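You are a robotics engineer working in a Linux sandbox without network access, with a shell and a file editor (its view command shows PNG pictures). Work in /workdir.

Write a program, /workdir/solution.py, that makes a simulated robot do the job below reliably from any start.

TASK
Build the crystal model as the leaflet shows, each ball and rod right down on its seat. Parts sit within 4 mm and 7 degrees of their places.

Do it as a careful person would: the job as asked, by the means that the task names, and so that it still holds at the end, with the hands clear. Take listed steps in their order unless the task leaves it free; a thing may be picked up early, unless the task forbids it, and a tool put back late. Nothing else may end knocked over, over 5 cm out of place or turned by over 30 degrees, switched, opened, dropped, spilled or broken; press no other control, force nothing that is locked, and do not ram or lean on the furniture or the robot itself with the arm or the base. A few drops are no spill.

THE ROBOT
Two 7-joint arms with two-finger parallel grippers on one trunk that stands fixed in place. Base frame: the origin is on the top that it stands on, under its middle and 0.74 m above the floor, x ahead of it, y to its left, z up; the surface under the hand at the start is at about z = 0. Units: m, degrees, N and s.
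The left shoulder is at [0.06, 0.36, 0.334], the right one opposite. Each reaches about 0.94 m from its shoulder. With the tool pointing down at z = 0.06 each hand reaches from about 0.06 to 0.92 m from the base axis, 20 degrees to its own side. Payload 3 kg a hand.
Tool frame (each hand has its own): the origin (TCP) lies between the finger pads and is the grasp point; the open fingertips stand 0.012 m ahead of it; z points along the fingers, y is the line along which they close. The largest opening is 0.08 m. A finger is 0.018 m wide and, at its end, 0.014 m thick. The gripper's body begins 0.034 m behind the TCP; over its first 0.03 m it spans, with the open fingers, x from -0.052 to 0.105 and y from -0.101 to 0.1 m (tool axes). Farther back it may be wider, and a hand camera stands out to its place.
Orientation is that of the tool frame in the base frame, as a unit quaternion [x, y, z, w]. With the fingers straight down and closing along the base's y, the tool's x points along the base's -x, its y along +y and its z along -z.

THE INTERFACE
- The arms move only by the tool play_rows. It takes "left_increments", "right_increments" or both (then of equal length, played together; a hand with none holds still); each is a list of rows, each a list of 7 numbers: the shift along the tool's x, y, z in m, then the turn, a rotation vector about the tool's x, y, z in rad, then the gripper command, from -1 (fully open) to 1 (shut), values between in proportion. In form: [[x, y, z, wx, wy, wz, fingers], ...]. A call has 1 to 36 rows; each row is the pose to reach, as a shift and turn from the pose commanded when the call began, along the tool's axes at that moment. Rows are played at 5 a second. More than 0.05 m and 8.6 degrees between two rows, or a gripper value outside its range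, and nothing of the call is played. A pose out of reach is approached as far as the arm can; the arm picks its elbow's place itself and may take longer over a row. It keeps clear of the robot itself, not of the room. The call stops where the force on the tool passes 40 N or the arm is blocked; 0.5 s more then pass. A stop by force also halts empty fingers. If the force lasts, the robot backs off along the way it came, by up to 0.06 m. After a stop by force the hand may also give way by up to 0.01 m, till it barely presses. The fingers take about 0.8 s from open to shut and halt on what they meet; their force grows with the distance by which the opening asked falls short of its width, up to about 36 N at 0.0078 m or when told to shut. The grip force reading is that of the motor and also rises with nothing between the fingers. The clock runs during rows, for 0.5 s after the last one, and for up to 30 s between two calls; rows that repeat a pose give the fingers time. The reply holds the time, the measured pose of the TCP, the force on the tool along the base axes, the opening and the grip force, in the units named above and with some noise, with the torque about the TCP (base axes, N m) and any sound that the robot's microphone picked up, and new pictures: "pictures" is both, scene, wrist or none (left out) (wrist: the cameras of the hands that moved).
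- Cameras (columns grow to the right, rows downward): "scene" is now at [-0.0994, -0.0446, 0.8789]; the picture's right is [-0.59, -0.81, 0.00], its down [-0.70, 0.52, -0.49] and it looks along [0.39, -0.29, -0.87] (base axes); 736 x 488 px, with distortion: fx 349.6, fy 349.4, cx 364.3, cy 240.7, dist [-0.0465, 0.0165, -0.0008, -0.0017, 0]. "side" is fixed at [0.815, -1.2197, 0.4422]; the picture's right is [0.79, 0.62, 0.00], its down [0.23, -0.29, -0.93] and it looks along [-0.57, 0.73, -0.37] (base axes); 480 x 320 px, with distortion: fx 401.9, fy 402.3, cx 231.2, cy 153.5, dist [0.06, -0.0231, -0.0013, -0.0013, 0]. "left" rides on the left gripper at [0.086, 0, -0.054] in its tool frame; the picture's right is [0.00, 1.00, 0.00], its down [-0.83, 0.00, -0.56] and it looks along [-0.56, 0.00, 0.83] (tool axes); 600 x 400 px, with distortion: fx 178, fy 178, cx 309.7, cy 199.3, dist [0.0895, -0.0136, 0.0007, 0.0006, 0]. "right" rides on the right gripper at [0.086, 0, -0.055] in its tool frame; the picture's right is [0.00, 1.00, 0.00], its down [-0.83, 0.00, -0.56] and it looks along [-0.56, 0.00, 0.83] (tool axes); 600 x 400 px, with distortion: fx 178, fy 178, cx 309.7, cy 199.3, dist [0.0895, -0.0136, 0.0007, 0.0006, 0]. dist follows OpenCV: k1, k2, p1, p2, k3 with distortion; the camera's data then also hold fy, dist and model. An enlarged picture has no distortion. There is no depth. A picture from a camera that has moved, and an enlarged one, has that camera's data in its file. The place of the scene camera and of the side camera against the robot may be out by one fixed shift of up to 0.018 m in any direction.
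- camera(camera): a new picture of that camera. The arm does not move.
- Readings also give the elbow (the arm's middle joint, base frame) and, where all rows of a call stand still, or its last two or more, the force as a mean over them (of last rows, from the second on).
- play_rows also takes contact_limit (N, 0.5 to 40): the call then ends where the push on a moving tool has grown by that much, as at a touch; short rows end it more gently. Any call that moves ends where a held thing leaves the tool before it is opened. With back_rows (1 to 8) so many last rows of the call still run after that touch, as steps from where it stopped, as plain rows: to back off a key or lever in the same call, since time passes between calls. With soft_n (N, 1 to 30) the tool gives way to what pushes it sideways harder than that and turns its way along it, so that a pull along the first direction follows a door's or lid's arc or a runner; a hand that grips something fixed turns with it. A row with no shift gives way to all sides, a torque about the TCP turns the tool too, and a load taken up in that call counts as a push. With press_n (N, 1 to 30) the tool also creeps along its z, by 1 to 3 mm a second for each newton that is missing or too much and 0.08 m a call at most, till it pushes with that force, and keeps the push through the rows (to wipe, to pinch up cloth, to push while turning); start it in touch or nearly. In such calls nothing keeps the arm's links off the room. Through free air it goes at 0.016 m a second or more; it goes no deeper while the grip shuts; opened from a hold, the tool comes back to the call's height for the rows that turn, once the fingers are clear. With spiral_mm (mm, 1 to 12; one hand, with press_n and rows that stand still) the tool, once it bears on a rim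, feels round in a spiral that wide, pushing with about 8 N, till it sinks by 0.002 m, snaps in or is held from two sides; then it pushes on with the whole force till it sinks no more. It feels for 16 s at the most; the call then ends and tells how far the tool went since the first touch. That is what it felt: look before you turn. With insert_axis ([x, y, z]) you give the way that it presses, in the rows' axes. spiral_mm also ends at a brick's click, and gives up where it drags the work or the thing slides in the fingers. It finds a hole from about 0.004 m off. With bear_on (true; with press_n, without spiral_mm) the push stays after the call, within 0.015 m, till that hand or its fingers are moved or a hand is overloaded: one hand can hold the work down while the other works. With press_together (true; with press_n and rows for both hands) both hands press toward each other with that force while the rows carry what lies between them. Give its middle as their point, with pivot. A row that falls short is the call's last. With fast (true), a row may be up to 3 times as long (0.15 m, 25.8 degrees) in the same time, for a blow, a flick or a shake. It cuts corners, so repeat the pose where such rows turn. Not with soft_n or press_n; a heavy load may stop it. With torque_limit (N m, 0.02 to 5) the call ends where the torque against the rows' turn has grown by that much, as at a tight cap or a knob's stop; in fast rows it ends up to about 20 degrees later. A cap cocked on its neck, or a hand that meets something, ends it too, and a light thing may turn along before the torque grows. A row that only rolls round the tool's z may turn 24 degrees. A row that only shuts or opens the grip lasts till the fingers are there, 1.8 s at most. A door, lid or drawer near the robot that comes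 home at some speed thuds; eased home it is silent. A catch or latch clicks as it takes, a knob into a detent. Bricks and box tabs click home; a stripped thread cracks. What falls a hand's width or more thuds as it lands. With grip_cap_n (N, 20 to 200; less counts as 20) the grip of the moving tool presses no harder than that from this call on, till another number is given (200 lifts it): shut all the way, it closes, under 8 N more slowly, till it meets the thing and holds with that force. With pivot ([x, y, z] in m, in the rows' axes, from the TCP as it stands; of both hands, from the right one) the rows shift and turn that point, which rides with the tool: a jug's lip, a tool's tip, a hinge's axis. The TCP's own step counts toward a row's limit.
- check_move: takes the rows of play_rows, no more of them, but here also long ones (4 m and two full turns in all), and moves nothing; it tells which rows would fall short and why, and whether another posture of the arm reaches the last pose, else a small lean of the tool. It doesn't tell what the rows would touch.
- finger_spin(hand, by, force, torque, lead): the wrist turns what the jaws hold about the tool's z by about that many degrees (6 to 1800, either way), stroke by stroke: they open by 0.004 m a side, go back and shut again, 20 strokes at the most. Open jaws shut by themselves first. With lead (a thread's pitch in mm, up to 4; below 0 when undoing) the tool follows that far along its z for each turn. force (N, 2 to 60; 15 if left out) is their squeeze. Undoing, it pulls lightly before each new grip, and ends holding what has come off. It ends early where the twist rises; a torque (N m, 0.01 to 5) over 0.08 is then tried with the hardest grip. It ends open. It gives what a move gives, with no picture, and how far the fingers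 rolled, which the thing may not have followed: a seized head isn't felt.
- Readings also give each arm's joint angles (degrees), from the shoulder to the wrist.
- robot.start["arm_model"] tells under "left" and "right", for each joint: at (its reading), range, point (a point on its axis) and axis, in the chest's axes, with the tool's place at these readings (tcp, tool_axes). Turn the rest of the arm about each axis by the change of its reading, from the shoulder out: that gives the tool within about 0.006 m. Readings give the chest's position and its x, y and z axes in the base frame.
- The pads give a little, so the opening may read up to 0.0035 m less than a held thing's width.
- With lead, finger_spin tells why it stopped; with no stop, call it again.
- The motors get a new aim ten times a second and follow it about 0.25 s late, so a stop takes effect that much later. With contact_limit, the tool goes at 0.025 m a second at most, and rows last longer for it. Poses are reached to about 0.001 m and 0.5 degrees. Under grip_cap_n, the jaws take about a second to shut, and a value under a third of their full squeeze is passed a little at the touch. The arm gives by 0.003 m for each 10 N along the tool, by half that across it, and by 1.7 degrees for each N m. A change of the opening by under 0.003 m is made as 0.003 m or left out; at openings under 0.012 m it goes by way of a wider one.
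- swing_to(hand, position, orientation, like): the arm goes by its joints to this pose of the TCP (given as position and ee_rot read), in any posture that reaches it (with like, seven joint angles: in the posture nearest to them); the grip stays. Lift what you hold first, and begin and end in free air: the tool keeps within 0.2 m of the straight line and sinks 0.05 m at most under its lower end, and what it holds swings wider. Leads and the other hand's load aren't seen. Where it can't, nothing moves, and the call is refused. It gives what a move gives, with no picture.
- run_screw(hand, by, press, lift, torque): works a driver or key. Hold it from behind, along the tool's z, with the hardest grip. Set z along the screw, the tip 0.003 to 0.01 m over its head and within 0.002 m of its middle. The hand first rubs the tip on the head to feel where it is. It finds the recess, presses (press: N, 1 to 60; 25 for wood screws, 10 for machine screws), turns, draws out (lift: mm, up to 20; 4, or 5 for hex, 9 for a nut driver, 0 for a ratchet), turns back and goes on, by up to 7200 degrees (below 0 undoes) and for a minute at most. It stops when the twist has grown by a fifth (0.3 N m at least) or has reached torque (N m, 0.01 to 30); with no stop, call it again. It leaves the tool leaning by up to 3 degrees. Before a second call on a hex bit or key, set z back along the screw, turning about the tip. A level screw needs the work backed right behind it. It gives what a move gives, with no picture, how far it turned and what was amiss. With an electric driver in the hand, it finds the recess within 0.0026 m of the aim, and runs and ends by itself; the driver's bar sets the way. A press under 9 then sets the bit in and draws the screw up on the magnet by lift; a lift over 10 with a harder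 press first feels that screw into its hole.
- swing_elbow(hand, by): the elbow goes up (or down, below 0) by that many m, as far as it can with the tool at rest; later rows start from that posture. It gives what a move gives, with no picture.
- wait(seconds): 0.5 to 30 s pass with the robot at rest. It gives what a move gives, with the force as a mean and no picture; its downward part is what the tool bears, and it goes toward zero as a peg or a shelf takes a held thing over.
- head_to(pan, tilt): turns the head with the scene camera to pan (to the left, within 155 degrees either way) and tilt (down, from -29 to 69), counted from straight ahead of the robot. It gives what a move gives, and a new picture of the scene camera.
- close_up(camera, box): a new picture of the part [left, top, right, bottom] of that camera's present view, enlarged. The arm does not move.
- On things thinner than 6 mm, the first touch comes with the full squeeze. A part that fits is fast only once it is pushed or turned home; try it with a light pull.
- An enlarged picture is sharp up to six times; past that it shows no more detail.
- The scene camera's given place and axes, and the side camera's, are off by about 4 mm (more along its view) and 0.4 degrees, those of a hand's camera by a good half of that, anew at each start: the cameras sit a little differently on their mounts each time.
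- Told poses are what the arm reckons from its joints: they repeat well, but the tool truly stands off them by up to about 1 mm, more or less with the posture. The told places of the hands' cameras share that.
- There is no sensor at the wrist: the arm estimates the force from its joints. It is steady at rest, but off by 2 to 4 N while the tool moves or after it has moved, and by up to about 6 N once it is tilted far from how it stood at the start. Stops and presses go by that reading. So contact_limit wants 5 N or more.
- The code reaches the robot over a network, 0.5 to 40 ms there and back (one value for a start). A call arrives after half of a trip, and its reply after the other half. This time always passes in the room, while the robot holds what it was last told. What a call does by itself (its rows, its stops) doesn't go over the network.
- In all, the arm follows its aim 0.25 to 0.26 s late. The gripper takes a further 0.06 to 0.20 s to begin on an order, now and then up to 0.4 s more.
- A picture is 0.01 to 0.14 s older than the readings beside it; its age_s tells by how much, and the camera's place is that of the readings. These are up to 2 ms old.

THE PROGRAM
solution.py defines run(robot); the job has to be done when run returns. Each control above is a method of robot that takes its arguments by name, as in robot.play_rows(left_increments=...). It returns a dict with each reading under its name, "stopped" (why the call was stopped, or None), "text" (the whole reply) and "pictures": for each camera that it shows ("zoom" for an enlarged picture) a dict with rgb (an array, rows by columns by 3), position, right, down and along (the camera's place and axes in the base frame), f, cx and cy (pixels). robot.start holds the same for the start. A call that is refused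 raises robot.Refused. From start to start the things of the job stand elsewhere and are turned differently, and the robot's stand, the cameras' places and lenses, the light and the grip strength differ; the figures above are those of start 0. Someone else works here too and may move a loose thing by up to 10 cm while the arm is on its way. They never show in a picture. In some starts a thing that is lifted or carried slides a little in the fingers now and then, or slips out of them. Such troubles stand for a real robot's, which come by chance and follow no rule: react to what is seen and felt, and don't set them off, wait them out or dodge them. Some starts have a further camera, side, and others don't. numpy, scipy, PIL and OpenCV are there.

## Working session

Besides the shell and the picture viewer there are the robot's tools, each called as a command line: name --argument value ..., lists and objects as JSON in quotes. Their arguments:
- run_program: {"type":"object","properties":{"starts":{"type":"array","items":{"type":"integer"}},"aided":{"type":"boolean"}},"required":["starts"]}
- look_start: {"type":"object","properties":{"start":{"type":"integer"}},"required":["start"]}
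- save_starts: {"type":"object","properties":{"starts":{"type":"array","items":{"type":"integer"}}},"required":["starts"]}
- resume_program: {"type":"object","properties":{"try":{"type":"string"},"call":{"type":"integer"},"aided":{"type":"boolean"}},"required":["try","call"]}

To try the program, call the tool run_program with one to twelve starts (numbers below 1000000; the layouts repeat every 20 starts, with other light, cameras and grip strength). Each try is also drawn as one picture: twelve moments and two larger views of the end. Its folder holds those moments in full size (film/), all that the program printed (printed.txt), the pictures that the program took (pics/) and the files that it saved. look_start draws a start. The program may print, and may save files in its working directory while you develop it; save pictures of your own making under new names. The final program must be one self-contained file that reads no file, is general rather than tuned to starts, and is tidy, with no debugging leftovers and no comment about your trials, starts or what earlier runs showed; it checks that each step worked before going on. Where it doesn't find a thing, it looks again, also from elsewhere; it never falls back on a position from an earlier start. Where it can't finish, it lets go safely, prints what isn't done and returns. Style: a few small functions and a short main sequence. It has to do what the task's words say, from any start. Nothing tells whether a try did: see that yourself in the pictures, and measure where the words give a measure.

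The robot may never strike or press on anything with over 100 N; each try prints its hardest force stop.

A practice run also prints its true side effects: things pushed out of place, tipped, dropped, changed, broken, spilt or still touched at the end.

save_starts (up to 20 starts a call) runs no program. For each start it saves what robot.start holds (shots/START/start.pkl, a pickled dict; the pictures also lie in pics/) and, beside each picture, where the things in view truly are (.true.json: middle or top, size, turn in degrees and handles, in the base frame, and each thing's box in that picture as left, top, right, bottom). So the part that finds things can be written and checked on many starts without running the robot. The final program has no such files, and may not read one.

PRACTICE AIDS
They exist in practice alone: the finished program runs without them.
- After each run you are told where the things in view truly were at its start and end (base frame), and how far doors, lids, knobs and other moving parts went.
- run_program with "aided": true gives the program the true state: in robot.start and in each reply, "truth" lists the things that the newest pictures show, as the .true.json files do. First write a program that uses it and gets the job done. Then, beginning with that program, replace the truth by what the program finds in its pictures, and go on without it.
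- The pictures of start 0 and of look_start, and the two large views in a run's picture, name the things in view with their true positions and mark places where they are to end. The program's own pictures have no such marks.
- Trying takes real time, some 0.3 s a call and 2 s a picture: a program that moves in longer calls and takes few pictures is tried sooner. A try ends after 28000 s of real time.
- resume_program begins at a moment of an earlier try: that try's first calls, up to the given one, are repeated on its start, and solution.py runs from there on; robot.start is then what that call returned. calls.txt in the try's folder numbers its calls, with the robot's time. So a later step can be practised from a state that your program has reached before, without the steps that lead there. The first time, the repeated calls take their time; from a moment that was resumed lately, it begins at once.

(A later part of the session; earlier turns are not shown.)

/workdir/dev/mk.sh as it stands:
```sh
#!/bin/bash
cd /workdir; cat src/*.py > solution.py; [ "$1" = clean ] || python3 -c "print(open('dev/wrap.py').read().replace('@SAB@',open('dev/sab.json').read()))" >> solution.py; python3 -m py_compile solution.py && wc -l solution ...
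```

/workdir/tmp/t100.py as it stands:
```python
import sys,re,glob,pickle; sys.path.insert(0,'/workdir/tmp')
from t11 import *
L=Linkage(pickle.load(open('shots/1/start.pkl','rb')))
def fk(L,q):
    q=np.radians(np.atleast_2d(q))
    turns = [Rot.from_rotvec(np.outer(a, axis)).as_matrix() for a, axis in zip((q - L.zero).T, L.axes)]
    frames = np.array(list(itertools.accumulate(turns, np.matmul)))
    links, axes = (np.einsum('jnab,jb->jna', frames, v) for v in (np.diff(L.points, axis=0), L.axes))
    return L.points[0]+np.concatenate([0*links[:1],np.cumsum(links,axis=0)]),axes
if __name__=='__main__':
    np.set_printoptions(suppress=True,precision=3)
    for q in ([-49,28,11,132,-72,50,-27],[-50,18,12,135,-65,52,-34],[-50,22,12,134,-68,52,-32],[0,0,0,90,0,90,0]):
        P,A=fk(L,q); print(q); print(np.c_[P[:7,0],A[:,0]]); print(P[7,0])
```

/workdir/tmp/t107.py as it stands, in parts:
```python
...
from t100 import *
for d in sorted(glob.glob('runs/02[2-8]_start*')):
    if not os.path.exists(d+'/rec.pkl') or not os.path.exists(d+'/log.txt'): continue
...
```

run_program --starts '[76,77,78,79,80,82,83,84,85,86,87,88]'

```text
start 76: the program ran to its end; ended at 927 s after 733 calls; force stops 0; side effects: none; picture: runs/029_start76/film.png
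truly, at the start (base frame, m): crystal model base middle [0.302, -0.511, 0.018], turned 88.0 degrees; green ball middle [0.461, -0.892, 0.025], turned 89.0 degrees; green ball middle [0.462, -0.838, 0.025], turned 89.0 degrees; green ball middle [0.463, -0.73, 0.025], turned 89.0 degrees; green ball middle [0.464, -0.677, 0.025], turned 89.0 degrees; green ball middle [0.406, -0.892, 0.025], turned 89.0 degrees; green ball middle [0.407, -0.784, 0.025], turned 89.0 degrees; green ball middle [0.408, -0.73, 0.025], turned 89.0 degrees; green ball middle [0.388, -0.66, 0.025], turned -89.0 degrees; red ball middle [0.462, -0.784, 0.025], turned 89.0 degrees; red ball middle [0.407, -0.838, 0.025], turned 89.0 degrees; square frame middle [0.289, -0.782, 0.021], turned 89.0 degrees; stemmed red ball middle [0.375, -0.333, 0.073], turned 85.0 degrees; corner rod middle [0.256, -0.323, 0.075], turned 85.0 degrees; stemmed red ball middle [0.38, -0.273, 0.073], turned 85.0 degrees; corner rod middle [0.261, -0.263, 0.075], turned 85.0 degrees
truly, at the end (base frame, m): crystal model base middle [0.302, -0.511, 0.018], turned 88.0 degrees; green ball middle [0.375, -0.444, 0.181], turned 129.0 degrees; green ball middle [0.229, -0.579, 0.181], turned 109.0 degrees; green ball middle [0.37, -0.584, 0.181], turned 119.0 degrees; green ball middle [0.235, -0.438, 0.181], turned 59.0 degrees; green ball middle [0.37, -0.584, 0.041], turned 100.0 degrees; green ball middle [0.375, -0.443, 0.041], turned 127.0 degrees; green ball middle [0.23, -0.579, 0.041], turned 20.0 degrees; green ball middle [0.235, -0.438, 0.041], turned 173.0 degrees; red ball middle [0.303, -0.511, 0.181], turned 149.0 degrees; red ball middle [0.303, -0.511, 0.041], turned 58.0 degrees; square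 frame middle [0.302, -0.511, 0.16], turned -2.0 degrees; stemmed red ball middle [0.232, -0.509, 0.069], turned 95.0 degrees; corner rod middle [0.234, -0.438, 0.107], turned 54.0 degrees; stemmed red ball middle [0.304, -0.441, 0.069], turned 55.0 degrees; corner rod middle [0.37, -0.584, 0.107], turned 45.0 degrees
Trying again: the stemmed ball had to be set down on the way.
The model is built.

start 77: the program ran to its end; ended at 789 s after 664 calls; force stops 0; side effects: none; picture: runs/029_start77/film.png
truly, at the start (base frame, m): crystal model base middle [0.328, -0.499, 0.018], turned -102.0 degrees; green ball middle [0.445, -0.883, 0.025], turned 90.0 degrees; green ball middle [0.445, -0.829, 0.025], turned 90.0 degrees; green ball middle [0.445, -0.721, 0.025], turned 90.0 degrees; green ball middle [0.445, -0.667, 0.025], turned 90.0 degrees; green ball middle [0.39, -0.883, 0.025], turned 90.0 degrees; green ball middle [0.39, -0.775, 0.025], turned 90.0 degrees; green ball middle [0.39, -0.721, 0.025], turned 90.0 degrees; green ball middle [0.39, -0.667, 0.025], turned 90.0 degrees; red ball middle [0.445, -0.775, 0.025], turned 90.0 degrees; red ball middle [0.39, -0.829, 0.025], turned 90.0 degrees; square frame middle [0.272, -0.775, 0.021], turned 90.0 degrees; stemmed red ball middle [0.373, -0.32, 0.073], turned 88.0 degrees; corner rod middle [0.253, -0.316, 0.075], turned 88.0 degrees; stemmed red ball middle [0.375, -0.26, 0.073], turned 88.0 degrees; corner rod middle [0.255, -0.256, 0.075], turned 88.0 degrees
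truly, at the end (base frame, m): crystal model base middle [0.328, -0.499, 0.018], turned -102.0 degrees; green ball middle [0.411, -0.445, 0.18], turned 130.0 degrees; green ball middle [0.245, -0.553, 0.18], turned 100.0 degrees; green ball middle [0.274, -0.416, 0.18], turned 160.0 degrees; green ball middle [0.382, -0.582, 0.18], turned 141.0 degrees; green ball middle [0.382, -0.582, 0.041], turned 111.0 degrees; green ball middle [0.273, -0.416, 0.041], turned -169.0 degrees; green ball middle [0.245, -0.553, 0.041], turned 121.0 degrees; green ball middle [0.411, -0.445, 0.041], turned 122.0 degrees; red ball middle [0.328, -0.5, 0.181], turned 110.0 degrees; red ball middle [0.328, -0.499, 0.041], turned 31.0 degrees; square frame middle [0.328, -0.499, 0.16], turned -12.0 degrees; stemmed red ball middle [0.259, -0.485, 0.069], turned 58.0 degrees; corner rod middle [0.382, -0.582, 0.107], turned -52.0 degrees; stemmed red ball middle [0.342, -0.431, 0.069], turned 58.0 degrees; corner rod middle [0.411, -0.445, 0.107], turned 76.0 degrees
The model is built.

start 78: the program ran to its end; ended at 703 s after 635 calls; force stops 0; side effects: none; picture: runs/029_start78/film.png
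truly, at the start (base frame, m): crystal model base middle [0.398, -0.54, 0.018], turned 88.0 degrees; green ball middle [0.495, -0.917, 0.025], turned 93.0 degrees; green ball middle [0.492, -0.863, 0.025], turned 93.0 degrees; green ball middle [0.486, -0.755, 0.025], turned 93.0 degrees; green ball middle [0.483, -0.701, 0.025], turned 93.0 degrees; green ball middle [0.44, -0.92, 0.025], turned 93.0 degrees; green ball middle [0.434, -0.812, 0.025], turned 93.0 degrees; green ball middle [0.431, -0.758, 0.025], turned 93.0 degrees; green ball middle [0.428, -0.705, 0.025], turned 93.0 degrees; red ball middle [0.489, -0.809, 0.025], turned 93.0 degrees; red ball middle [0.437, -0.866, 0.025], turned 93.0 degrees; square frame middle [0.316, -0.819, 0.021], turned 93.0 degrees; stemmed red ball middle [0.414, -0.374, 0.073], turned 87.0 degrees; corner rod middle [0.294, -0.369, 0.075], turned 87.0 degrees; stemmed red ball middle [0.417, -0.315, 0.073], turned 87.0 degrees; corner rod middle [0.297, -0.309, 0.075], turned 87.0 degrees
truly, at the end (base frame, m): crystal model base middle [0.398, -0.54, 0.018], turned 88.0 degrees; green ball middle [0.466, -0.612, 0.18], turned 84.0 degrees; green ball middle [0.326, -0.608, 0.18], turned -177.0 degrees; green ball middle [0.33, -0.468, 0.18], turned 103.0 degrees; green ball middle [0.47, -0.472, 0.18], turned 153.0 degrees; green ball middle [0.47, -0.471, 0.041], turned 63.0 degrees; green ball middle [0.33, -0.468, 0.041], turned 134.0 degrees; green ball middle [0.326, -0.608, 0.041], turned 123.0 degrees; green ball middle [0.466, -0.612, 0.041], turned 102.0 degrees; red ball middle [0.398, -0.541, 0.181], turned 114.0 degrees; red ball middle [0.398, -0.54, 0.041], turned 54.0 degrees; square frame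 middle [0.398, -0.54, 0.16], turned 179.0 degrees; stemmed red ball middle [0.328, -0.538, 0.069], turned 58.0 degrees; corner rod middle [0.466, -0.612, 0.107], turned 128.0 degrees; stemmed red ball middle [0.4, -0.47, 0.069], turned 58.0 degrees; corner rod middle [0.47, -0.472, 0.107], turned 88.0 degrees
The model is built.

start 79: the program ran to its end; ended at 860 s after 674 calls; force stops 0; side effects: none; picture: runs/029_start79/film.png
truly, at the start (base frame, m): crystal model base middle [0.26, -0.492, 0.018], turned 18.0 degrees; green ball middle [0.395, -0.883, 0.025], turned 90.0 degrees; green ball middle [0.395, -0.829, 0.025], turned 90.0 degrees; green ball middle [0.395, -0.721, 0.025], turned 90.0 degrees; green ball middle [0.395, -0.667, 0.025], turned 90.0 degrees; green ball middle [0.34, -0.883, 0.025], turned 90.0 degrees; green ball middle [0.34, -0.775, 0.025], turned 90.0 degrees; green ball middle [0.34, -0.721, 0.025], turned 90.0 degrees; green ball middle [0.34, -0.667, 0.025], turned 90.0 degrees; red ball middle [0.395, -0.775, 0.025], turned 90.0 degrees; red ball middle [0.34, -0.829, 0.025], turned 90.0 degrees; square frame middle [0.222, -0.775, 0.021], turned 90.0 degrees; stemmed red ball middle [0.335, -0.32, 0.073], turned 90.0 degrees; corner rod middle [0.215, -0.32, 0.075], turned 90.0 degrees; stemmed red ball middle [0.335, -0.26, 0.073], turned 90.0 degrees; corner rod middle [0.215, -0.26, 0.075], turned 90.0 degrees
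truly, at the end (base frame, m): crystal model base middle [0.26, -0.492, 0.018], turned 18.0 degrees; green ball middle [0.172, -0.447, 0.18], turned -150.0 degrees; green ball middle [0.215, -0.58, 0.041], turned 140.0 degrees; green ball middle [0.305, -0.404, 0.18], turned 120.0 degrees; green ball middle [0.215, -0.581, 0.18], turned 80.0 degrees; green ball middle [0.172, -0.448, 0.041], turned -140.0 degrees; green ball middle [0.305, -0.404, 0.041], turned 80.0 degrees; green ball middle [0.348, -0.537, 0.041], turned 60.0 degrees; green ball middle [0.348, -0.537, 0.18], turned 101.0 degrees; red ball middle [0.259, -0.492, 0.181], turned 120.0 degrees; red ball middle [0.259, -0.492, 0.041], turned -132.0 degrees; square frame middle [0.26, -0.492, 0.16], turned 108.0 degrees; stemmed red ball middle [0.238, -0.425, 0.069], turned 69.0 degrees; corner rod middle [0.348, -0.537, 0.107], turned 60.0 degrees; stemmed red ball middle [0.193, -0.514, 0.069], turned 50.0 degrees; corner rod middle [0.215, -0.58, 0.107], turned -40.0 degrees
The model is built.

start 80: the program ran to its end; ended at 797 s after 657 calls; force stops 0; side effects: none; picture: runs/029_start80/film.png
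truly, at the start (base frame, m): crystal model base middle [0.255, -0.5, 0.018], turned 95.0 degrees; green ball middle [0.356, -0.881, 0.025], turned 87.0 degrees; green ball middle [0.359, -0.827, 0.025], turned 87.0 degrees; green ball middle [0.363, -0.719, 0.025], turned 87.0 degrees; green ball middle [0.366, -0.665, 0.025], turned 87.0 degrees; green ball middle [0.301, -0.878, 0.025], turned 87.0 degrees; green ball middle [0.306, -0.77, 0.025], turned 87.0 degrees; green ball middle [0.308, -0.717, 0.025], turned 87.0 degrees; green ball middle [0.311, -0.663, 0.025], turned 87.0 degrees; red ball middle [0.361, -0.773, 0.025], turned 87.0 degrees; red ball middle [0.304, -0.824, 0.025], turned 87.0 degrees; square frame middle [0.188, -0.765, 0.021], turned 87.0 degrees; stemmed red ball middle [0.305, -0.322, 0.073], turned 92.0 degrees; corner rod middle [0.185, -0.327, 0.075], turned 92.0 degrees; stemmed red ball middle [0.303, -0.262, 0.073], turned 92.0 degrees; corner rod middle [0.183, -0.267, 0.075], turned 92.0 degrees
truly, at the end (base frame, m): crystal model base middle [0.254, -0.5, 0.018], turned 95.0 degrees; green ball middle [0.179, -0.435, 0.181], turned 47.0 degrees; green ball middle [0.318, -0.424, 0.041], turned 123.0 degrees; green ball middle [0.318, -0.424, 0.18], turned 122.0 degrees; green ball middle [0.331, -0.564, 0.181], turned 78.0 degrees; green ball middle [0.179, -0.436, 0.041], turned 153.0 degrees; green ball middle [0.191, -0.576, 0.041], turned 107.0 degrees; green ball middle [0.33, -0.564, 0.041], turned 137.0 degrees; green ball middle [0.191, -0.576, 0.181], turned 88.0 degrees; red ball middle [0.254, -0.5, 0.181], turned 138.0 degrees; red ball middle [0.254, -0.5, 0.041], turned -135.0 degrees; square frame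 middle [0.254, -0.5, 0.16], turned 95.0 degrees; stemmed red ball middle [0.185, -0.506, 0.069], turned 32.0 degrees; corner rod middle [0.33, -0.564, 0.107], turned 50.0 degrees; stemmed red ball middle [0.249, -0.431, 0.069], turned 62.0 degrees; corner rod middle [0.318, -0.424, 0.107], turned 53.0 degrees
The model is built.

start 82: the program ran to its end; ended at 831 s after 694 calls; force stops 0; side effects: none; picture: runs/029_start82/film.png
truly, at the start (base frame, m): crystal model base middle [0.313, -0.528, 0.018], turned 87.0 degrees; green ball middle [0.449, -0.939, 0.025], turned 86.0 degrees; green ball middle [0.452, -0.885, 0.025], turned 86.0 degrees; green ball middle [0.459, -0.778, 0.025], turned 86.0 degrees; green ball middle [0.462, -0.724, 0.025], turned 86.0 degrees; green ball middle [0.394, -0.936, 0.025], turned 86.0 degrees; green ball middle [0.401, -0.828, 0.025], turned 86.0 degrees; green ball middle [0.404, -0.774, 0.025], turned 86.0 degrees; green ball middle [0.366, -0.698, 0.025], turned -49.0 degrees; red ball middle [0.455, -0.831, 0.025], turned 86.0 degrees; red ball middle [0.397, -0.882, 0.025], turned 86.0 degrees; square frame middle [0.283, -0.821, 0.021], turned 86.0 degrees; stemmed red ball middle [0.385, -0.37, 0.073], turned 90.0 degrees; corner rod middle [0.265, -0.37, 0.075], turned 90.0 degrees; stemmed red ball middle [0.385, -0.31, 0.073], turned 90.0 degrees; corner rod middle [0.265, -0.31, 0.075], turned 90.0 degrees
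truly, at the end (base frame, m): crystal model base middle [0.313, -0.528, 0.018], turned 87.0 degrees; green ball middle [0.38, -0.601, 0.18], turned 83.0 degrees; green ball middle [0.24, -0.594, 0.18], turned 96.0 degrees; green ball middle [0.386, -0.461, 0.18], turned 126.0 degrees; green ball middle [0.247, -0.454, 0.18], turned 67.0 degrees; green ball middle [0.379, -0.601, 0.041], turned 107.0 degrees; green ball middle [0.24, -0.595, 0.041], turned 96.0 degrees; green ball middle [0.387, -0.461, 0.041], turned 137.0 degrees; green ball middle [0.247, -0.454, 0.041], turned -99.0 degrees; red ball middle [0.312, -0.529, 0.181], turned 47.0 degrees; red ball middle [0.313, -0.528, 0.041], turned 57.0 degrees; square frame middle [0.313, -0.528, 0.16], turned -3.0 degrees; stemmed red ball middle [0.243, -0.525, 0.069], turned 70.0 degrees; corner rod middle [0.379, -0.601, 0.107], turned -37.0 degrees; stemmed red ball middle [0.316, -0.458, 0.069], turned 60.0 degrees; corner rod middle [0.387, -0.461, 0.107], turned 91.0 degrees
Trying again: the frame slipped out of the fingers.
The model is built.

start 83: the program ran to its end; ended at 794 s after 652 calls; force stops 0; side effects: none; picture: runs/029_start83/film.png
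truly, at the start (base frame, m): crystal model base middle [0.272, -0.485, 0.018], turned 89.0 degrees; green ball middle [0.433, -0.878, 0.025], turned 88.0 degrees; green ball middle [0.435, -0.824, 0.025], turned 88.0 degrees; green ball middle [0.44, -0.716, 0.025], turned 88.0 degrees; green ball middle [0.442, -0.662, 0.025], turned 88.0 degrees; green ball middle [0.378, -0.876, 0.025], turned 88.0 degrees; green ball middle [0.383, -0.768, 0.025], turned 88.0 degrees; green ball middle [0.385, -0.714, 0.025], turned 88.0 degrees; green ball middle [0.357, -0.633, 0.025], turned 54.0 degrees; red ball middle [0.438, -0.77, 0.025], turned 88.0 degrees; red ball middle [0.381, -0.822, 0.025], turned 88.0 degrees; square frame middle [0.265, -0.764, 0.021], turned 88.0 degrees; stemmed red ball middle [0.407, -0.315, 0.073], turned 92.0 degrees; corner rod middle [0.287, -0.319, 0.075], turned 92.0 degrees; stemmed red ball middle [0.406, -0.255, 0.073], turned 92.0 degrees; corner rod middle [0.286, -0.259, 0.075], turned 92.0 degrees
truly, at the end (base frame, m): crystal model base middle [0.272, -0.485, 0.018], turned 89.0 degrees; green ball middle [0.201, -0.554, 0.181], turned 107.0 degrees; green ball middle [0.341, -0.555, 0.18], turned 38.0 degrees; green ball middle [0.203, -0.414, 0.181], turned 48.0 degrees; green ball middle [0.203, -0.414, 0.041], turned -12.0 degrees; green ball middle [0.343, -0.415, 0.18], turned 121.0 degrees; green ball middle [0.343, -0.415, 0.041], turned 148.0 degrees; green ball middle [0.341, -0.555, 0.041], turned 96.0 degrees; green ball middle [0.201, -0.554, 0.041], turned 95.0 degrees; red ball middle [0.272, -0.485, 0.041], turned 147.0 degrees; red ball middle [0.272, -0.485, 0.181], turned 46.0 degrees; square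 frame middle [0.272, -0.484, 0.16], turned 89.0 degrees; stemmed red ball middle [0.202, -0.484, 0.069], turned 101.0 degrees; corner rod middle [0.201, -0.554, 0.107], turned 49.0 degrees; stemmed red ball middle [0.273, -0.415, 0.069], turned 72.0 degrees; corner rod middle [0.341, -0.555, 0.107], turned 30.0 degrees
The model is built.

start 84: the program ran to its end; ended at 783 s after 647 calls; force stops 0; side effects: none; picture: runs/029_start84/film.png
truly, at the start (base frame, m): crystal model base middle [0.314, -0.503, 0.018], turned 92.0 degrees; green ball middle [0.448, -0.883, 0.025], turned 90.0 degrees; green ball middle [0.448, -0.829, 0.025], turned 90.0 degrees; green ball middle [0.447, -0.721, 0.025], turned 90.0 degrees; green ball middle [0.447, -0.667, 0.025], turned 90.0 degrees; green ball middle [0.393, -0.884, 0.025], turned 90.0 degrees; green ball middle [0.392, -0.776, 0.025], turned 90.0 degrees; green ball middle [0.392, -0.722, 0.025], turned 90.0 degrees; green ball middle [0.366, -0.657, 0.025], turned -68.0 degrees; red ball middle [0.447, -0.775, 0.025], turned 90.0 degrees; red ball middle [0.393, -0.83, 0.025], turned 90.0 degrees; square frame middle [0.274, -0.776, 0.021], turned 90.0 degrees; stemmed red ball middle [0.385, -0.32, 0.073], turned 90.0 degrees; corner rod middle [0.265, -0.32, 0.075], turned 90.0 degrees; stemmed red ball middle [0.385, -0.26, 0.073], turned 90.0 degrees; corner rod middle [0.265, -0.26, 0.075], turned 90.0 degrees
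truly, at the end (base frame, m): crystal model base middle [0.314, -0.503, 0.018], turned 92.0 degrees; green ball middle [0.382, -0.431, 0.18], turned 120.0 degrees; green ball middle [0.246, -0.575, 0.18], turned 1.0 degrees; green ball middle [0.387, -0.571, 0.041], turned 150.0 degrees; green ball middle [0.241, -0.435, 0.181], turned 60.0 degrees; green ball middle [0.387, -0.571, 0.18], turned 152.0 degrees; green ball middle [0.247, -0.575, 0.041], turned 129.0 degrees; green ball middle [0.382, -0.431, 0.041], turned 130.0 degrees; green ball middle [0.242, -0.435, 0.041], turned 173.0 degrees; red ball middle [0.314, -0.503, 0.041], turned 179.0 degrees; red ball middle [0.313, -0.503, 0.181], turned 120.0 degrees; square frame middle [0.314, -0.503, 0.16], turned 92.0 degrees; stemmed red ball middle [0.244, -0.505, 0.069], turned 60.0 degrees; corner rod middle [0.241, -0.435, 0.107], turned 60.0 degrees; stemmed red ball middle [0.311, -0.433, 0.069], turned 60.0 degrees; corner rod middle [0.387, -0.571, 0.107], turned 52.0 degrees
The model is built.

start 85: the program ran to its end; ended at 764 s after 645 calls; force stops 0; side effects: none; picture: runs/029_start85/film.png
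truly, at the start (base frame, m): crystal model base middle [0.306, -0.491, 0.018], turned 90.0 degrees; green ball middle [0.457, -0.879, 0.025], turned 91.0 degrees; green ball middle [0.456, -0.825, 0.025], turned 91.0 degrees; green ball middle [0.453, -0.717, 0.025], turned 91.0 degrees; green ball middle [0.452, -0.663, 0.025], turned 91.0 degrees; green ball middle [0.402, -0.88, 0.025], turned 91.0 degrees; green ball middle [0.4, -0.772, 0.025], turned 91.0 degrees; green ball middle [0.398, -0.718, 0.025], turned 91.0 degrees; green ball middle [0.397, -0.664, 0.025], turned 91.0 degrees; red ball middle [0.455, -0.771, 0.025], turned 91.0 degrees; red ball middle [0.401, -0.826, 0.025], turned 91.0 degrees; square frame middle [0.282, -0.775, 0.021], turned 91.0 degrees; stemmed red ball middle [0.385, -0.32, 0.073], turned 90.0 degrees; corner rod middle [0.265, -0.32, 0.075], turned 90.0 degrees; stemmed red ball middle [0.385, -0.26, 0.073], turned 90.0 degrees; corner rod middle [0.265, -0.26, 0.075], turned 90.0 degrees
truly, at the end (base frame, m): crystal model base middle [0.306, -0.491, 0.018], turned 90.0 degrees; green ball middle [0.236, -0.421, 0.18], turned -119.0 degrees; green ball middle [0.236, -0.561, 0.18], turned 101.0 degrees; green ball middle [0.376, -0.421, 0.181], turned -158.0 degrees; green ball middle [0.376, -0.561, 0.181], turned 131.0 degrees; green ball middle [0.236, -0.421, 0.041], turned -159.0 degrees; green ball middle [0.236, -0.561, 0.041], turned 91.0 degrees; green ball middle [0.376, -0.421, 0.041], turned 171.0 degrees; green ball middle [0.377, -0.561, 0.041], turned 101.0 degrees; red ball middle [0.306, -0.491, 0.181], turned 150.0 degrees; red ball middle [0.306, -0.491, 0.041], turned 81.0 degrees; square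 frame middle [0.306, -0.491, 0.16], turned 0.0 degrees; stemmed red ball middle [0.236, -0.491, 0.069], turned 70.0 degrees; corner rod middle [0.236, -0.421, 0.107], turned 60.0 degrees; stemmed red ball middle [0.305, -0.421, 0.069], turned 50.0 degrees; corner rod middle [0.376, -0.561, 0.107], turned 52.0 degrees
The model is built.

start 86: the program ran to its end; ended at 758 s after 644 calls; force stops 0; side effects: none; picture: runs/029_start86/film.png
truly, at the start (base frame, m): crystal model base middle [0.326, -0.485, 0.018], turned -82.0 degrees; green ball middle [0.424, -0.874, 0.025], turned 94.0 degrees; green ball middle [0.42, -0.82, 0.025], turned 94.0 degrees; green ball middle [0.413, -0.713, 0.025], turned 94.0 degrees; green ball middle [0.41, -0.659, 0.025], turned 94.0 degrees; green ball middle [0.369, -0.878, 0.025], turned 94.0 degrees; green ball middle [0.362, -0.77, 0.025], turned 94.0 degrees; green ball middle [0.359, -0.716, 0.025], turned 94.0 degrees; green ball middle [0.355, -0.662, 0.025], turned 94.0 degrees; red ball middle [0.417, -0.766, 0.025], turned 94.0 degrees; red ball middle [0.365, -0.824, 0.025], turned 94.0 degrees; square frame middle [0.244, -0.777, 0.021], turned 94.0 degrees; stemmed red ball middle [0.385, -0.32, 0.073], turned 90.0 degrees; corner rod middle [0.265, -0.32, 0.075], turned 90.0 degrees; stemmed red ball middle [0.385, -0.26, 0.073], turned 90.0 degrees; corner rod middle [0.265, -0.26, 0.075], turned 90.0 degrees
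truly, at the end (base frame, m): crystal model base middle [0.326, -0.486, 0.018], turned -82.0 degrees; green ball middle [0.246, -0.426, 0.18], turned 164.0 degrees; green ball middle [0.267, -0.565, 0.18], turned 114.0 degrees; green ball middle [0.386, -0.406, 0.181], turned -156.0 degrees; green ball middle [0.405, -0.545, 0.181], turned 84.0 degrees; green ball middle [0.246, -0.426, 0.041], turned -154.0 degrees; green ball middle [0.266, -0.565, 0.041], turned 125.0 degrees; green ball middle [0.385, -0.406, 0.041], turned -175.0 degrees; green ball middle [0.405, -0.545, 0.041], turned 103.0 degrees; red ball middle [0.326, -0.486, 0.181], turned 153.0 degrees; red ball middle [0.326, -0.486, 0.041], turned 114.0 degrees; square frame middle [0.326, -0.485, 0.16], turned 98.0 degrees; stemmed red ball middle [0.257, -0.495, 0.069], turned 50.0 degrees; corner rod middle [0.246, -0.426, 0.107], turned 60.0 degrees; stemmed red ball middle [0.316, -0.416, 0.069], turned 60.0 degrees; corner rod middle [0.406, -0.545, 0.107], turned 51.0 degrees
The model is built.

start 87: the program ran to its end; ended at 823 s after 687 calls; force stops 0; side effects: none; picture: runs/029_start87/film.png
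truly, at the start (base frame, m): crystal model base middle [0.317, -0.527, 0.018], turned 177.0 degrees; green ball middle [0.496, -0.934, 0.025], turned 89.0 degrees; green ball middle [0.497, -0.88, 0.025], turned 89.0 degrees; green ball middle [0.5, -0.772, 0.025], turned 89.0 degrees; green ball middle [0.501, -0.718, 0.025], turned 89.0 degrees; green ball middle [0.441, -0.933, 0.025], turned 89.0 degrees; green ball middle [0.444, -0.825, 0.025], turned 89.0 degrees; green ball middle [0.445, -0.771, 0.025], turned 89.0 degrees; green ball middle [0.446, -0.717, 0.025], turned 89.0 degrees; red ball middle [0.499, -0.826, 0.025], turned 89.0 degrees; red ball middle [0.442, -0.879, 0.025], turned 89.0 degrees; square frame middle [0.326, -0.822, 0.021], turned 89.0 degrees; stemmed red ball middle [0.435, -0.37, 0.073], turned 90.0 degrees; corner rod middle [0.315, -0.37, 0.075], turned 90.0 degrees; stemmed red ball middle [0.435, -0.31, 0.073], turned 90.0 degrees; corner rod middle [0.315, -0.31, 0.075], turned 90.0 degrees
truly, at the end (base frame, m): crystal model base middle [0.317, -0.528, 0.018], turned 177.0 degrees; green ball middle [0.384, -0.601, 0.18], turned -14.0 degrees; green ball middle [0.391, -0.461, 0.181], turned -161.0 degrees; green ball middle [0.249, -0.455, 0.181], turned 111.0 degrees; green ball middle [0.244, -0.594, 0.18], turned 28.0 degrees; green ball middle [0.383, -0.6, 0.041], turned 103.0 degrees; green ball middle [0.244, -0.594, 0.041], turned -153.0 degrees; green ball middle [0.39, -0.461, 0.041], turned 158.0 degrees; green ball middle [0.25, -0.454, 0.041], turned -82.0 degrees; red ball middle [0.316, -0.529, 0.181], turned 49.0 degrees; red ball middle [0.317, -0.528, 0.041], turned 58.0 degrees; square frame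 middle [0.317, -0.528, 0.16], turned -3.0 degrees; stemmed red ball middle [0.247, -0.524, 0.069], turned 70.0 degrees; corner rod middle [0.25, -0.454, 0.107], turned 68.0 degrees; stemmed red ball middle [0.32, -0.457, 0.069], turned 70.0 degrees; corner rod middle [0.384, -0.6, 0.107], turned 53.0 degrees
Trying again: the frame slipped out of the fingers.
The model is built.

start 88: the program ran to its end; ended at 752 s after 647 calls; force stops 0; side effects: none; picture: runs/029_start88/film.png
truly, at the start (base frame, m): crystal model base middle [0.336, -0.524, 0.018], turned 88.0 degrees; green ball middle [0.48, -0.936, 0.025], turned 86.0 degrees; green ball middle [0.484, -0.882, 0.025], turned 86.0 degrees; green ball middle [0.492, -0.774, 0.025], turned 86.0 degrees; green ball middle [0.496, -0.721, 0.025], turned 86.0 degrees; green ball middle [0.425, -0.932, 0.025], turned 86.0 degrees; green ball middle [0.433, -0.824, 0.025], turned 86.0 degrees; green ball middle [0.437, -0.77, 0.025], turned 86.0 degrees; green ball middle [0.402, -0.691, 0.025], turned -3.0 degrees; red ball middle [0.488, -0.828, 0.025], turned 86.0 degrees; red ball middle [0.429, -0.878, 0.025], turned 86.0 degrees; square frame middle [0.315, -0.815, 0.021], turned 86.0 degrees; stemmed red ball middle [0.406, -0.369, 0.073], turned 91.0 degrees; corner rod middle [0.286, -0.37, 0.075], turned 91.0 degrees; stemmed red ball middle [0.406, -0.309, 0.073], turned 91.0 degrees; corner rod middle [0.286, -0.31, 0.075], turned 91.0 degrees
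truly, at the end (base frame, m): crystal model base middle [0.336, -0.524, 0.018], turned 88.0 degrees; green ball middle [0.404, -0.597, 0.18], turned 65.0 degrees; green ball middle [0.408, -0.457, 0.18], turned -164.0 degrees; green ball middle [0.263, -0.592, 0.18], turned -4.0 degrees; green ball middle [0.269, -0.453, 0.181], turned 66.0 degrees; green ball middle [0.403, -0.597, 0.041], turned 106.0 degrees; green ball middle [0.263, -0.592, 0.041], turned 95.0 degrees; green ball middle [0.408, -0.456, 0.041], turned 135.0 degrees; green ball middle [0.268, -0.452, 0.041], turned -53.0 degrees; red ball middle [0.336, -0.524, 0.181], turned 155.0 degrees; red ball middle [0.336, -0.524, 0.041], turned 56.0 degrees; square frame middle [0.335, -0.524, 0.16], turned -2.0 degrees; stemmed red ball middle [0.266, -0.522, 0.069], turned 70.0 degrees; corner rod middle [0.403, -0.597, 0.107], turned 51.0 degrees; stemmed red ball middle [0.338, -0.455, 0.069], turned 81.0 degrees; corner rod middle [0.408, -0.457, 0.107], turned 63.0 degrees
The model is built.
```

```bash
cd /workdir; python3 dev/sum.py 029 | cut -c1-170; sed -i "s/runs\/02\[2-8\]_start\*/runs\/029_start*/" tmp/t107.py; python3 tmp/t107.py
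```

```text
029_start76 elb -0.07  
   #2 S {'stemmed ball': 1} built 0 []
   #3 S {} built 0 ['stemmed ball (378.1 -21.4 15.5) tilt 83 head 82 ']
   gr gr re gr gr ce 
   [ 232  334.8] TOOK stemmed ball cpu 2.7 posture [ 0.47 47.37  0.07 37.27 -0.    0.93  0.  ] load (0.0 0.0 8.3) tilt -30 roll 0 TOSPARE
   [ 253  350.1] (1.0) TROUBLE in put : the stemmed ball had to be set down on the way
   |S st st st st co co co co |S fr gr gr re gr gr |S 
   [ 733  927.1] END cpu 201
029_start77 elb -0.06  |S gr gr re gr gr ce st(12.9,1.9) st st st co co co co |S fr gr gr re gr gr |S 
   [ 664  788.4] END cpu 148
029_start78 elb -0.03  |S gr gr re gr gr ce st st st st co co co co |S fr gr gr re gr gr |S 
   [ 635  703.1] END cpu 145
029_start79 elb -0.09  |S gr re gr gr gr ce st st st st co co co ?#217 ?#226 ?#235 co |S fr ?#265 gr re gr gr gr |S 
   [ 674  860.2] END cpu 178
029_start80 elb -0.07  |S gr re gr gr gr ce st st st st co co co co |S fr gr re gr gr gr |S 
   [ 657  796.5] END cpu 147
029_start82 elb -0.08  |S gr gr re gr gr ce st st st st co co co co |S 
   [ 483  587.1] TROUBLE in carry : the frame slipped out of the fingers
   |S fr gr gr re gr gr |S 
   [ 694  831.4] END cpu 158
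029_start83 elb -0.08  |S gr gr re gr gr ce st st st st co co co co |S fr gr gr re gr gr |S 
   [ 652  794.3] END cpu 159
029_start84 elb -0.07  |S gr gr re gr gr ce st st st st co co co ?#228 co |S fr gr gr re ?#287 gr gr |S 
   [ 647  783.1] END cpu 161
029_start85 elb -0.06  |S gr gr re gr gr ce st st st st co co co co |S fr gr gr re gr gr |S 
   [ 645  763.5] END cpu 152
029_start86 elb -0.06  |S gr gr re gr gr ce st st st st co co co co |S fr gr gr re gr gr |S 
   [ 644  758.0] END cpu 146
029_start87 elb -0.07  |S gr gr re gr gr ce st st st st co co co co |S 
   [ 480  583.9] TROUBLE in take : the frame slipped out of the fingers
   |S fr gr gr re gr gr |S 
   [ 687  823.2] END cpu 155
029_start88 elb -0.07  |S gr gr re gr gr ce st st st st ?#167 co ?#194 co co co |S fr gr gr re gr gr |S 
   [ 647  751.9] END cpu 167
029_start76 [(28, 1, 599), (28, 1, 600), (45, 1, 598)] leaf 84 []
029_start77 [(31, 0, 626), (31, 0, 627), (51, 1, 491)] leaf 89 []
029_start78 [(28, 0, 573), (28, 0, 574), (37, 1, 499)] leaf 97 []
029_start79 [(25, 0, 634), (25, 0, 635), (41, 1, 608)] leaf 84 []
029_start80 [(29, 0, 617), (30, 1, 567), (30, 1, 568)] leaf 100 []
029_start82 [(31, 1, 556), (31, 1, 557), (43, 1, 555)] leaf 74 []
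029_start85 [(30, 1, 605), (30, 1, 606), (40, 1, 581)] leaf 76 []
029_start86 [(28, 1, 606), (28, 1, 607), (34, 1, 582)] leaf 128 []
029_start88 [(29, 1, 514), (35, 1, 513), (43, 1, 512)] leaf 52 []
```

View /workdir/runs/029_start87/film.png

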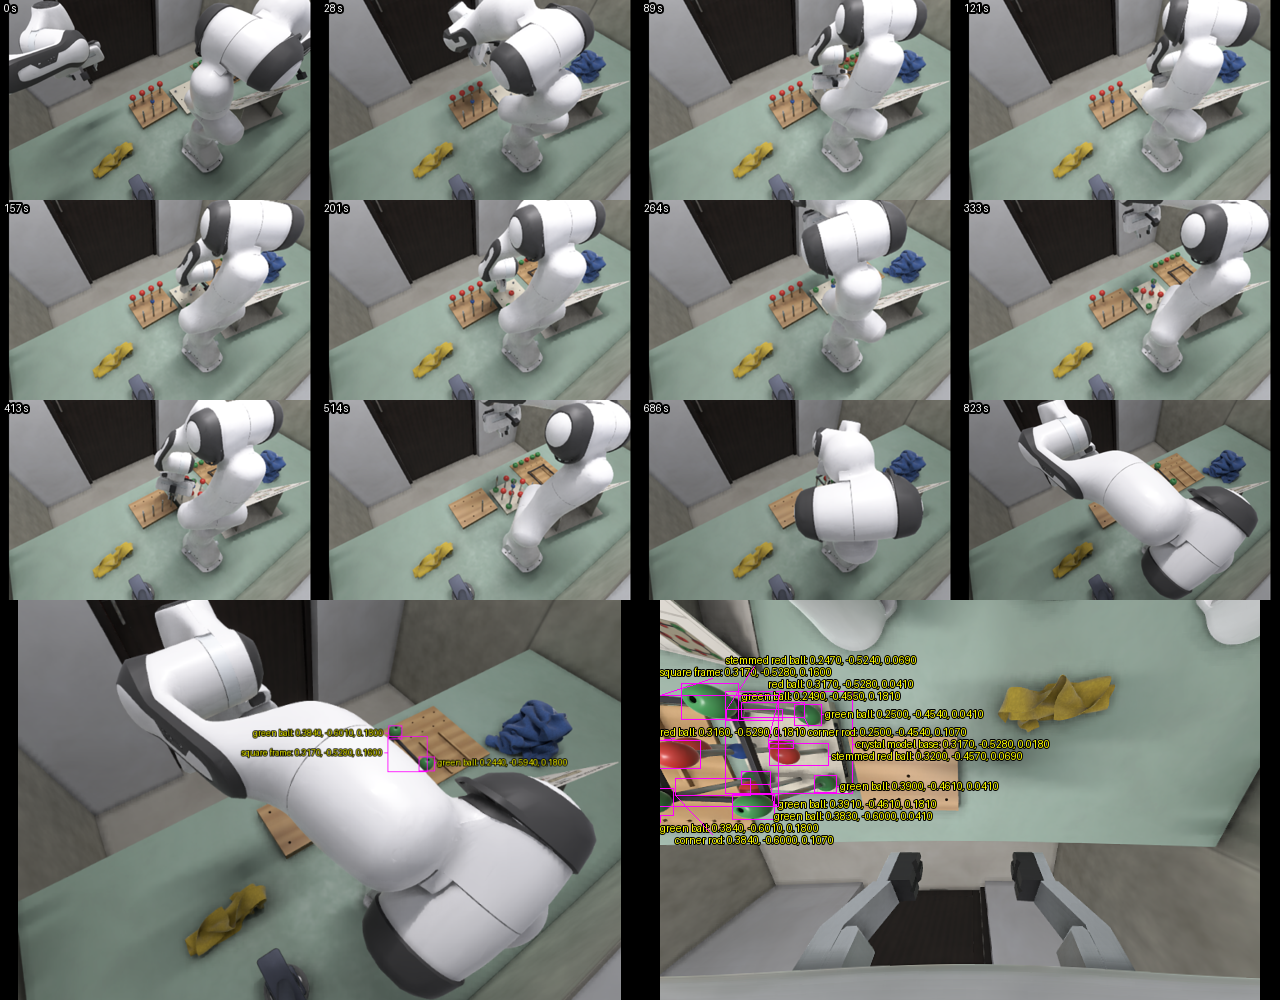

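```bash
cd /workdir; bash dev/mk.sh clean; python3 -m pyflakes solution.py 2>&1 | head -5; grep -n "open(\|pickle\|truth\|_log\|TODO\|debug\|trial\|print(" solution.py; python3 - <<'E'
import ast,re
s=open('/workdir/solution.py').read(); t=ast.parse(s)
names=[n.name for n in ast.walk(t) if isinstance(n,(ast.FunctionDef,ast.ClassDef))]+[x.id for n in t.body if isinstance(n,ast.Assign) for x in ast.walk(n.targets[0]) if isinstance(x,ast.Name)]
print('unused:',[n for n in names if len(re.findall(r'\b'+n+r'\b',s))<2])
print('longest:',sorted(((n.end_lineno-n.lineno+1,n.name) for n in ast.walk(t) if isinstance(n,ast.FunctionDef)),reverse=True)[:5])
E
cp solution.py tmp/final_v9.py
```

```text
1706 solution.py
python3.13: No module named pyflakes
1692:                print('Not done: a stemmed ball leans in its hole.' if bench.flawed else 'The model is built.')
1697:            print(f'Trying again: {error}.')
1706:    print('Not on its seat:', ', '.join(seat.kind for step in LEAFLET for seat in step if seat not in bench.built))
unused: []
longest: [(34, 'spot_load'), (32, 'fit'), (29, 'put'), (25, 'cover'), (24, 'step')]
```

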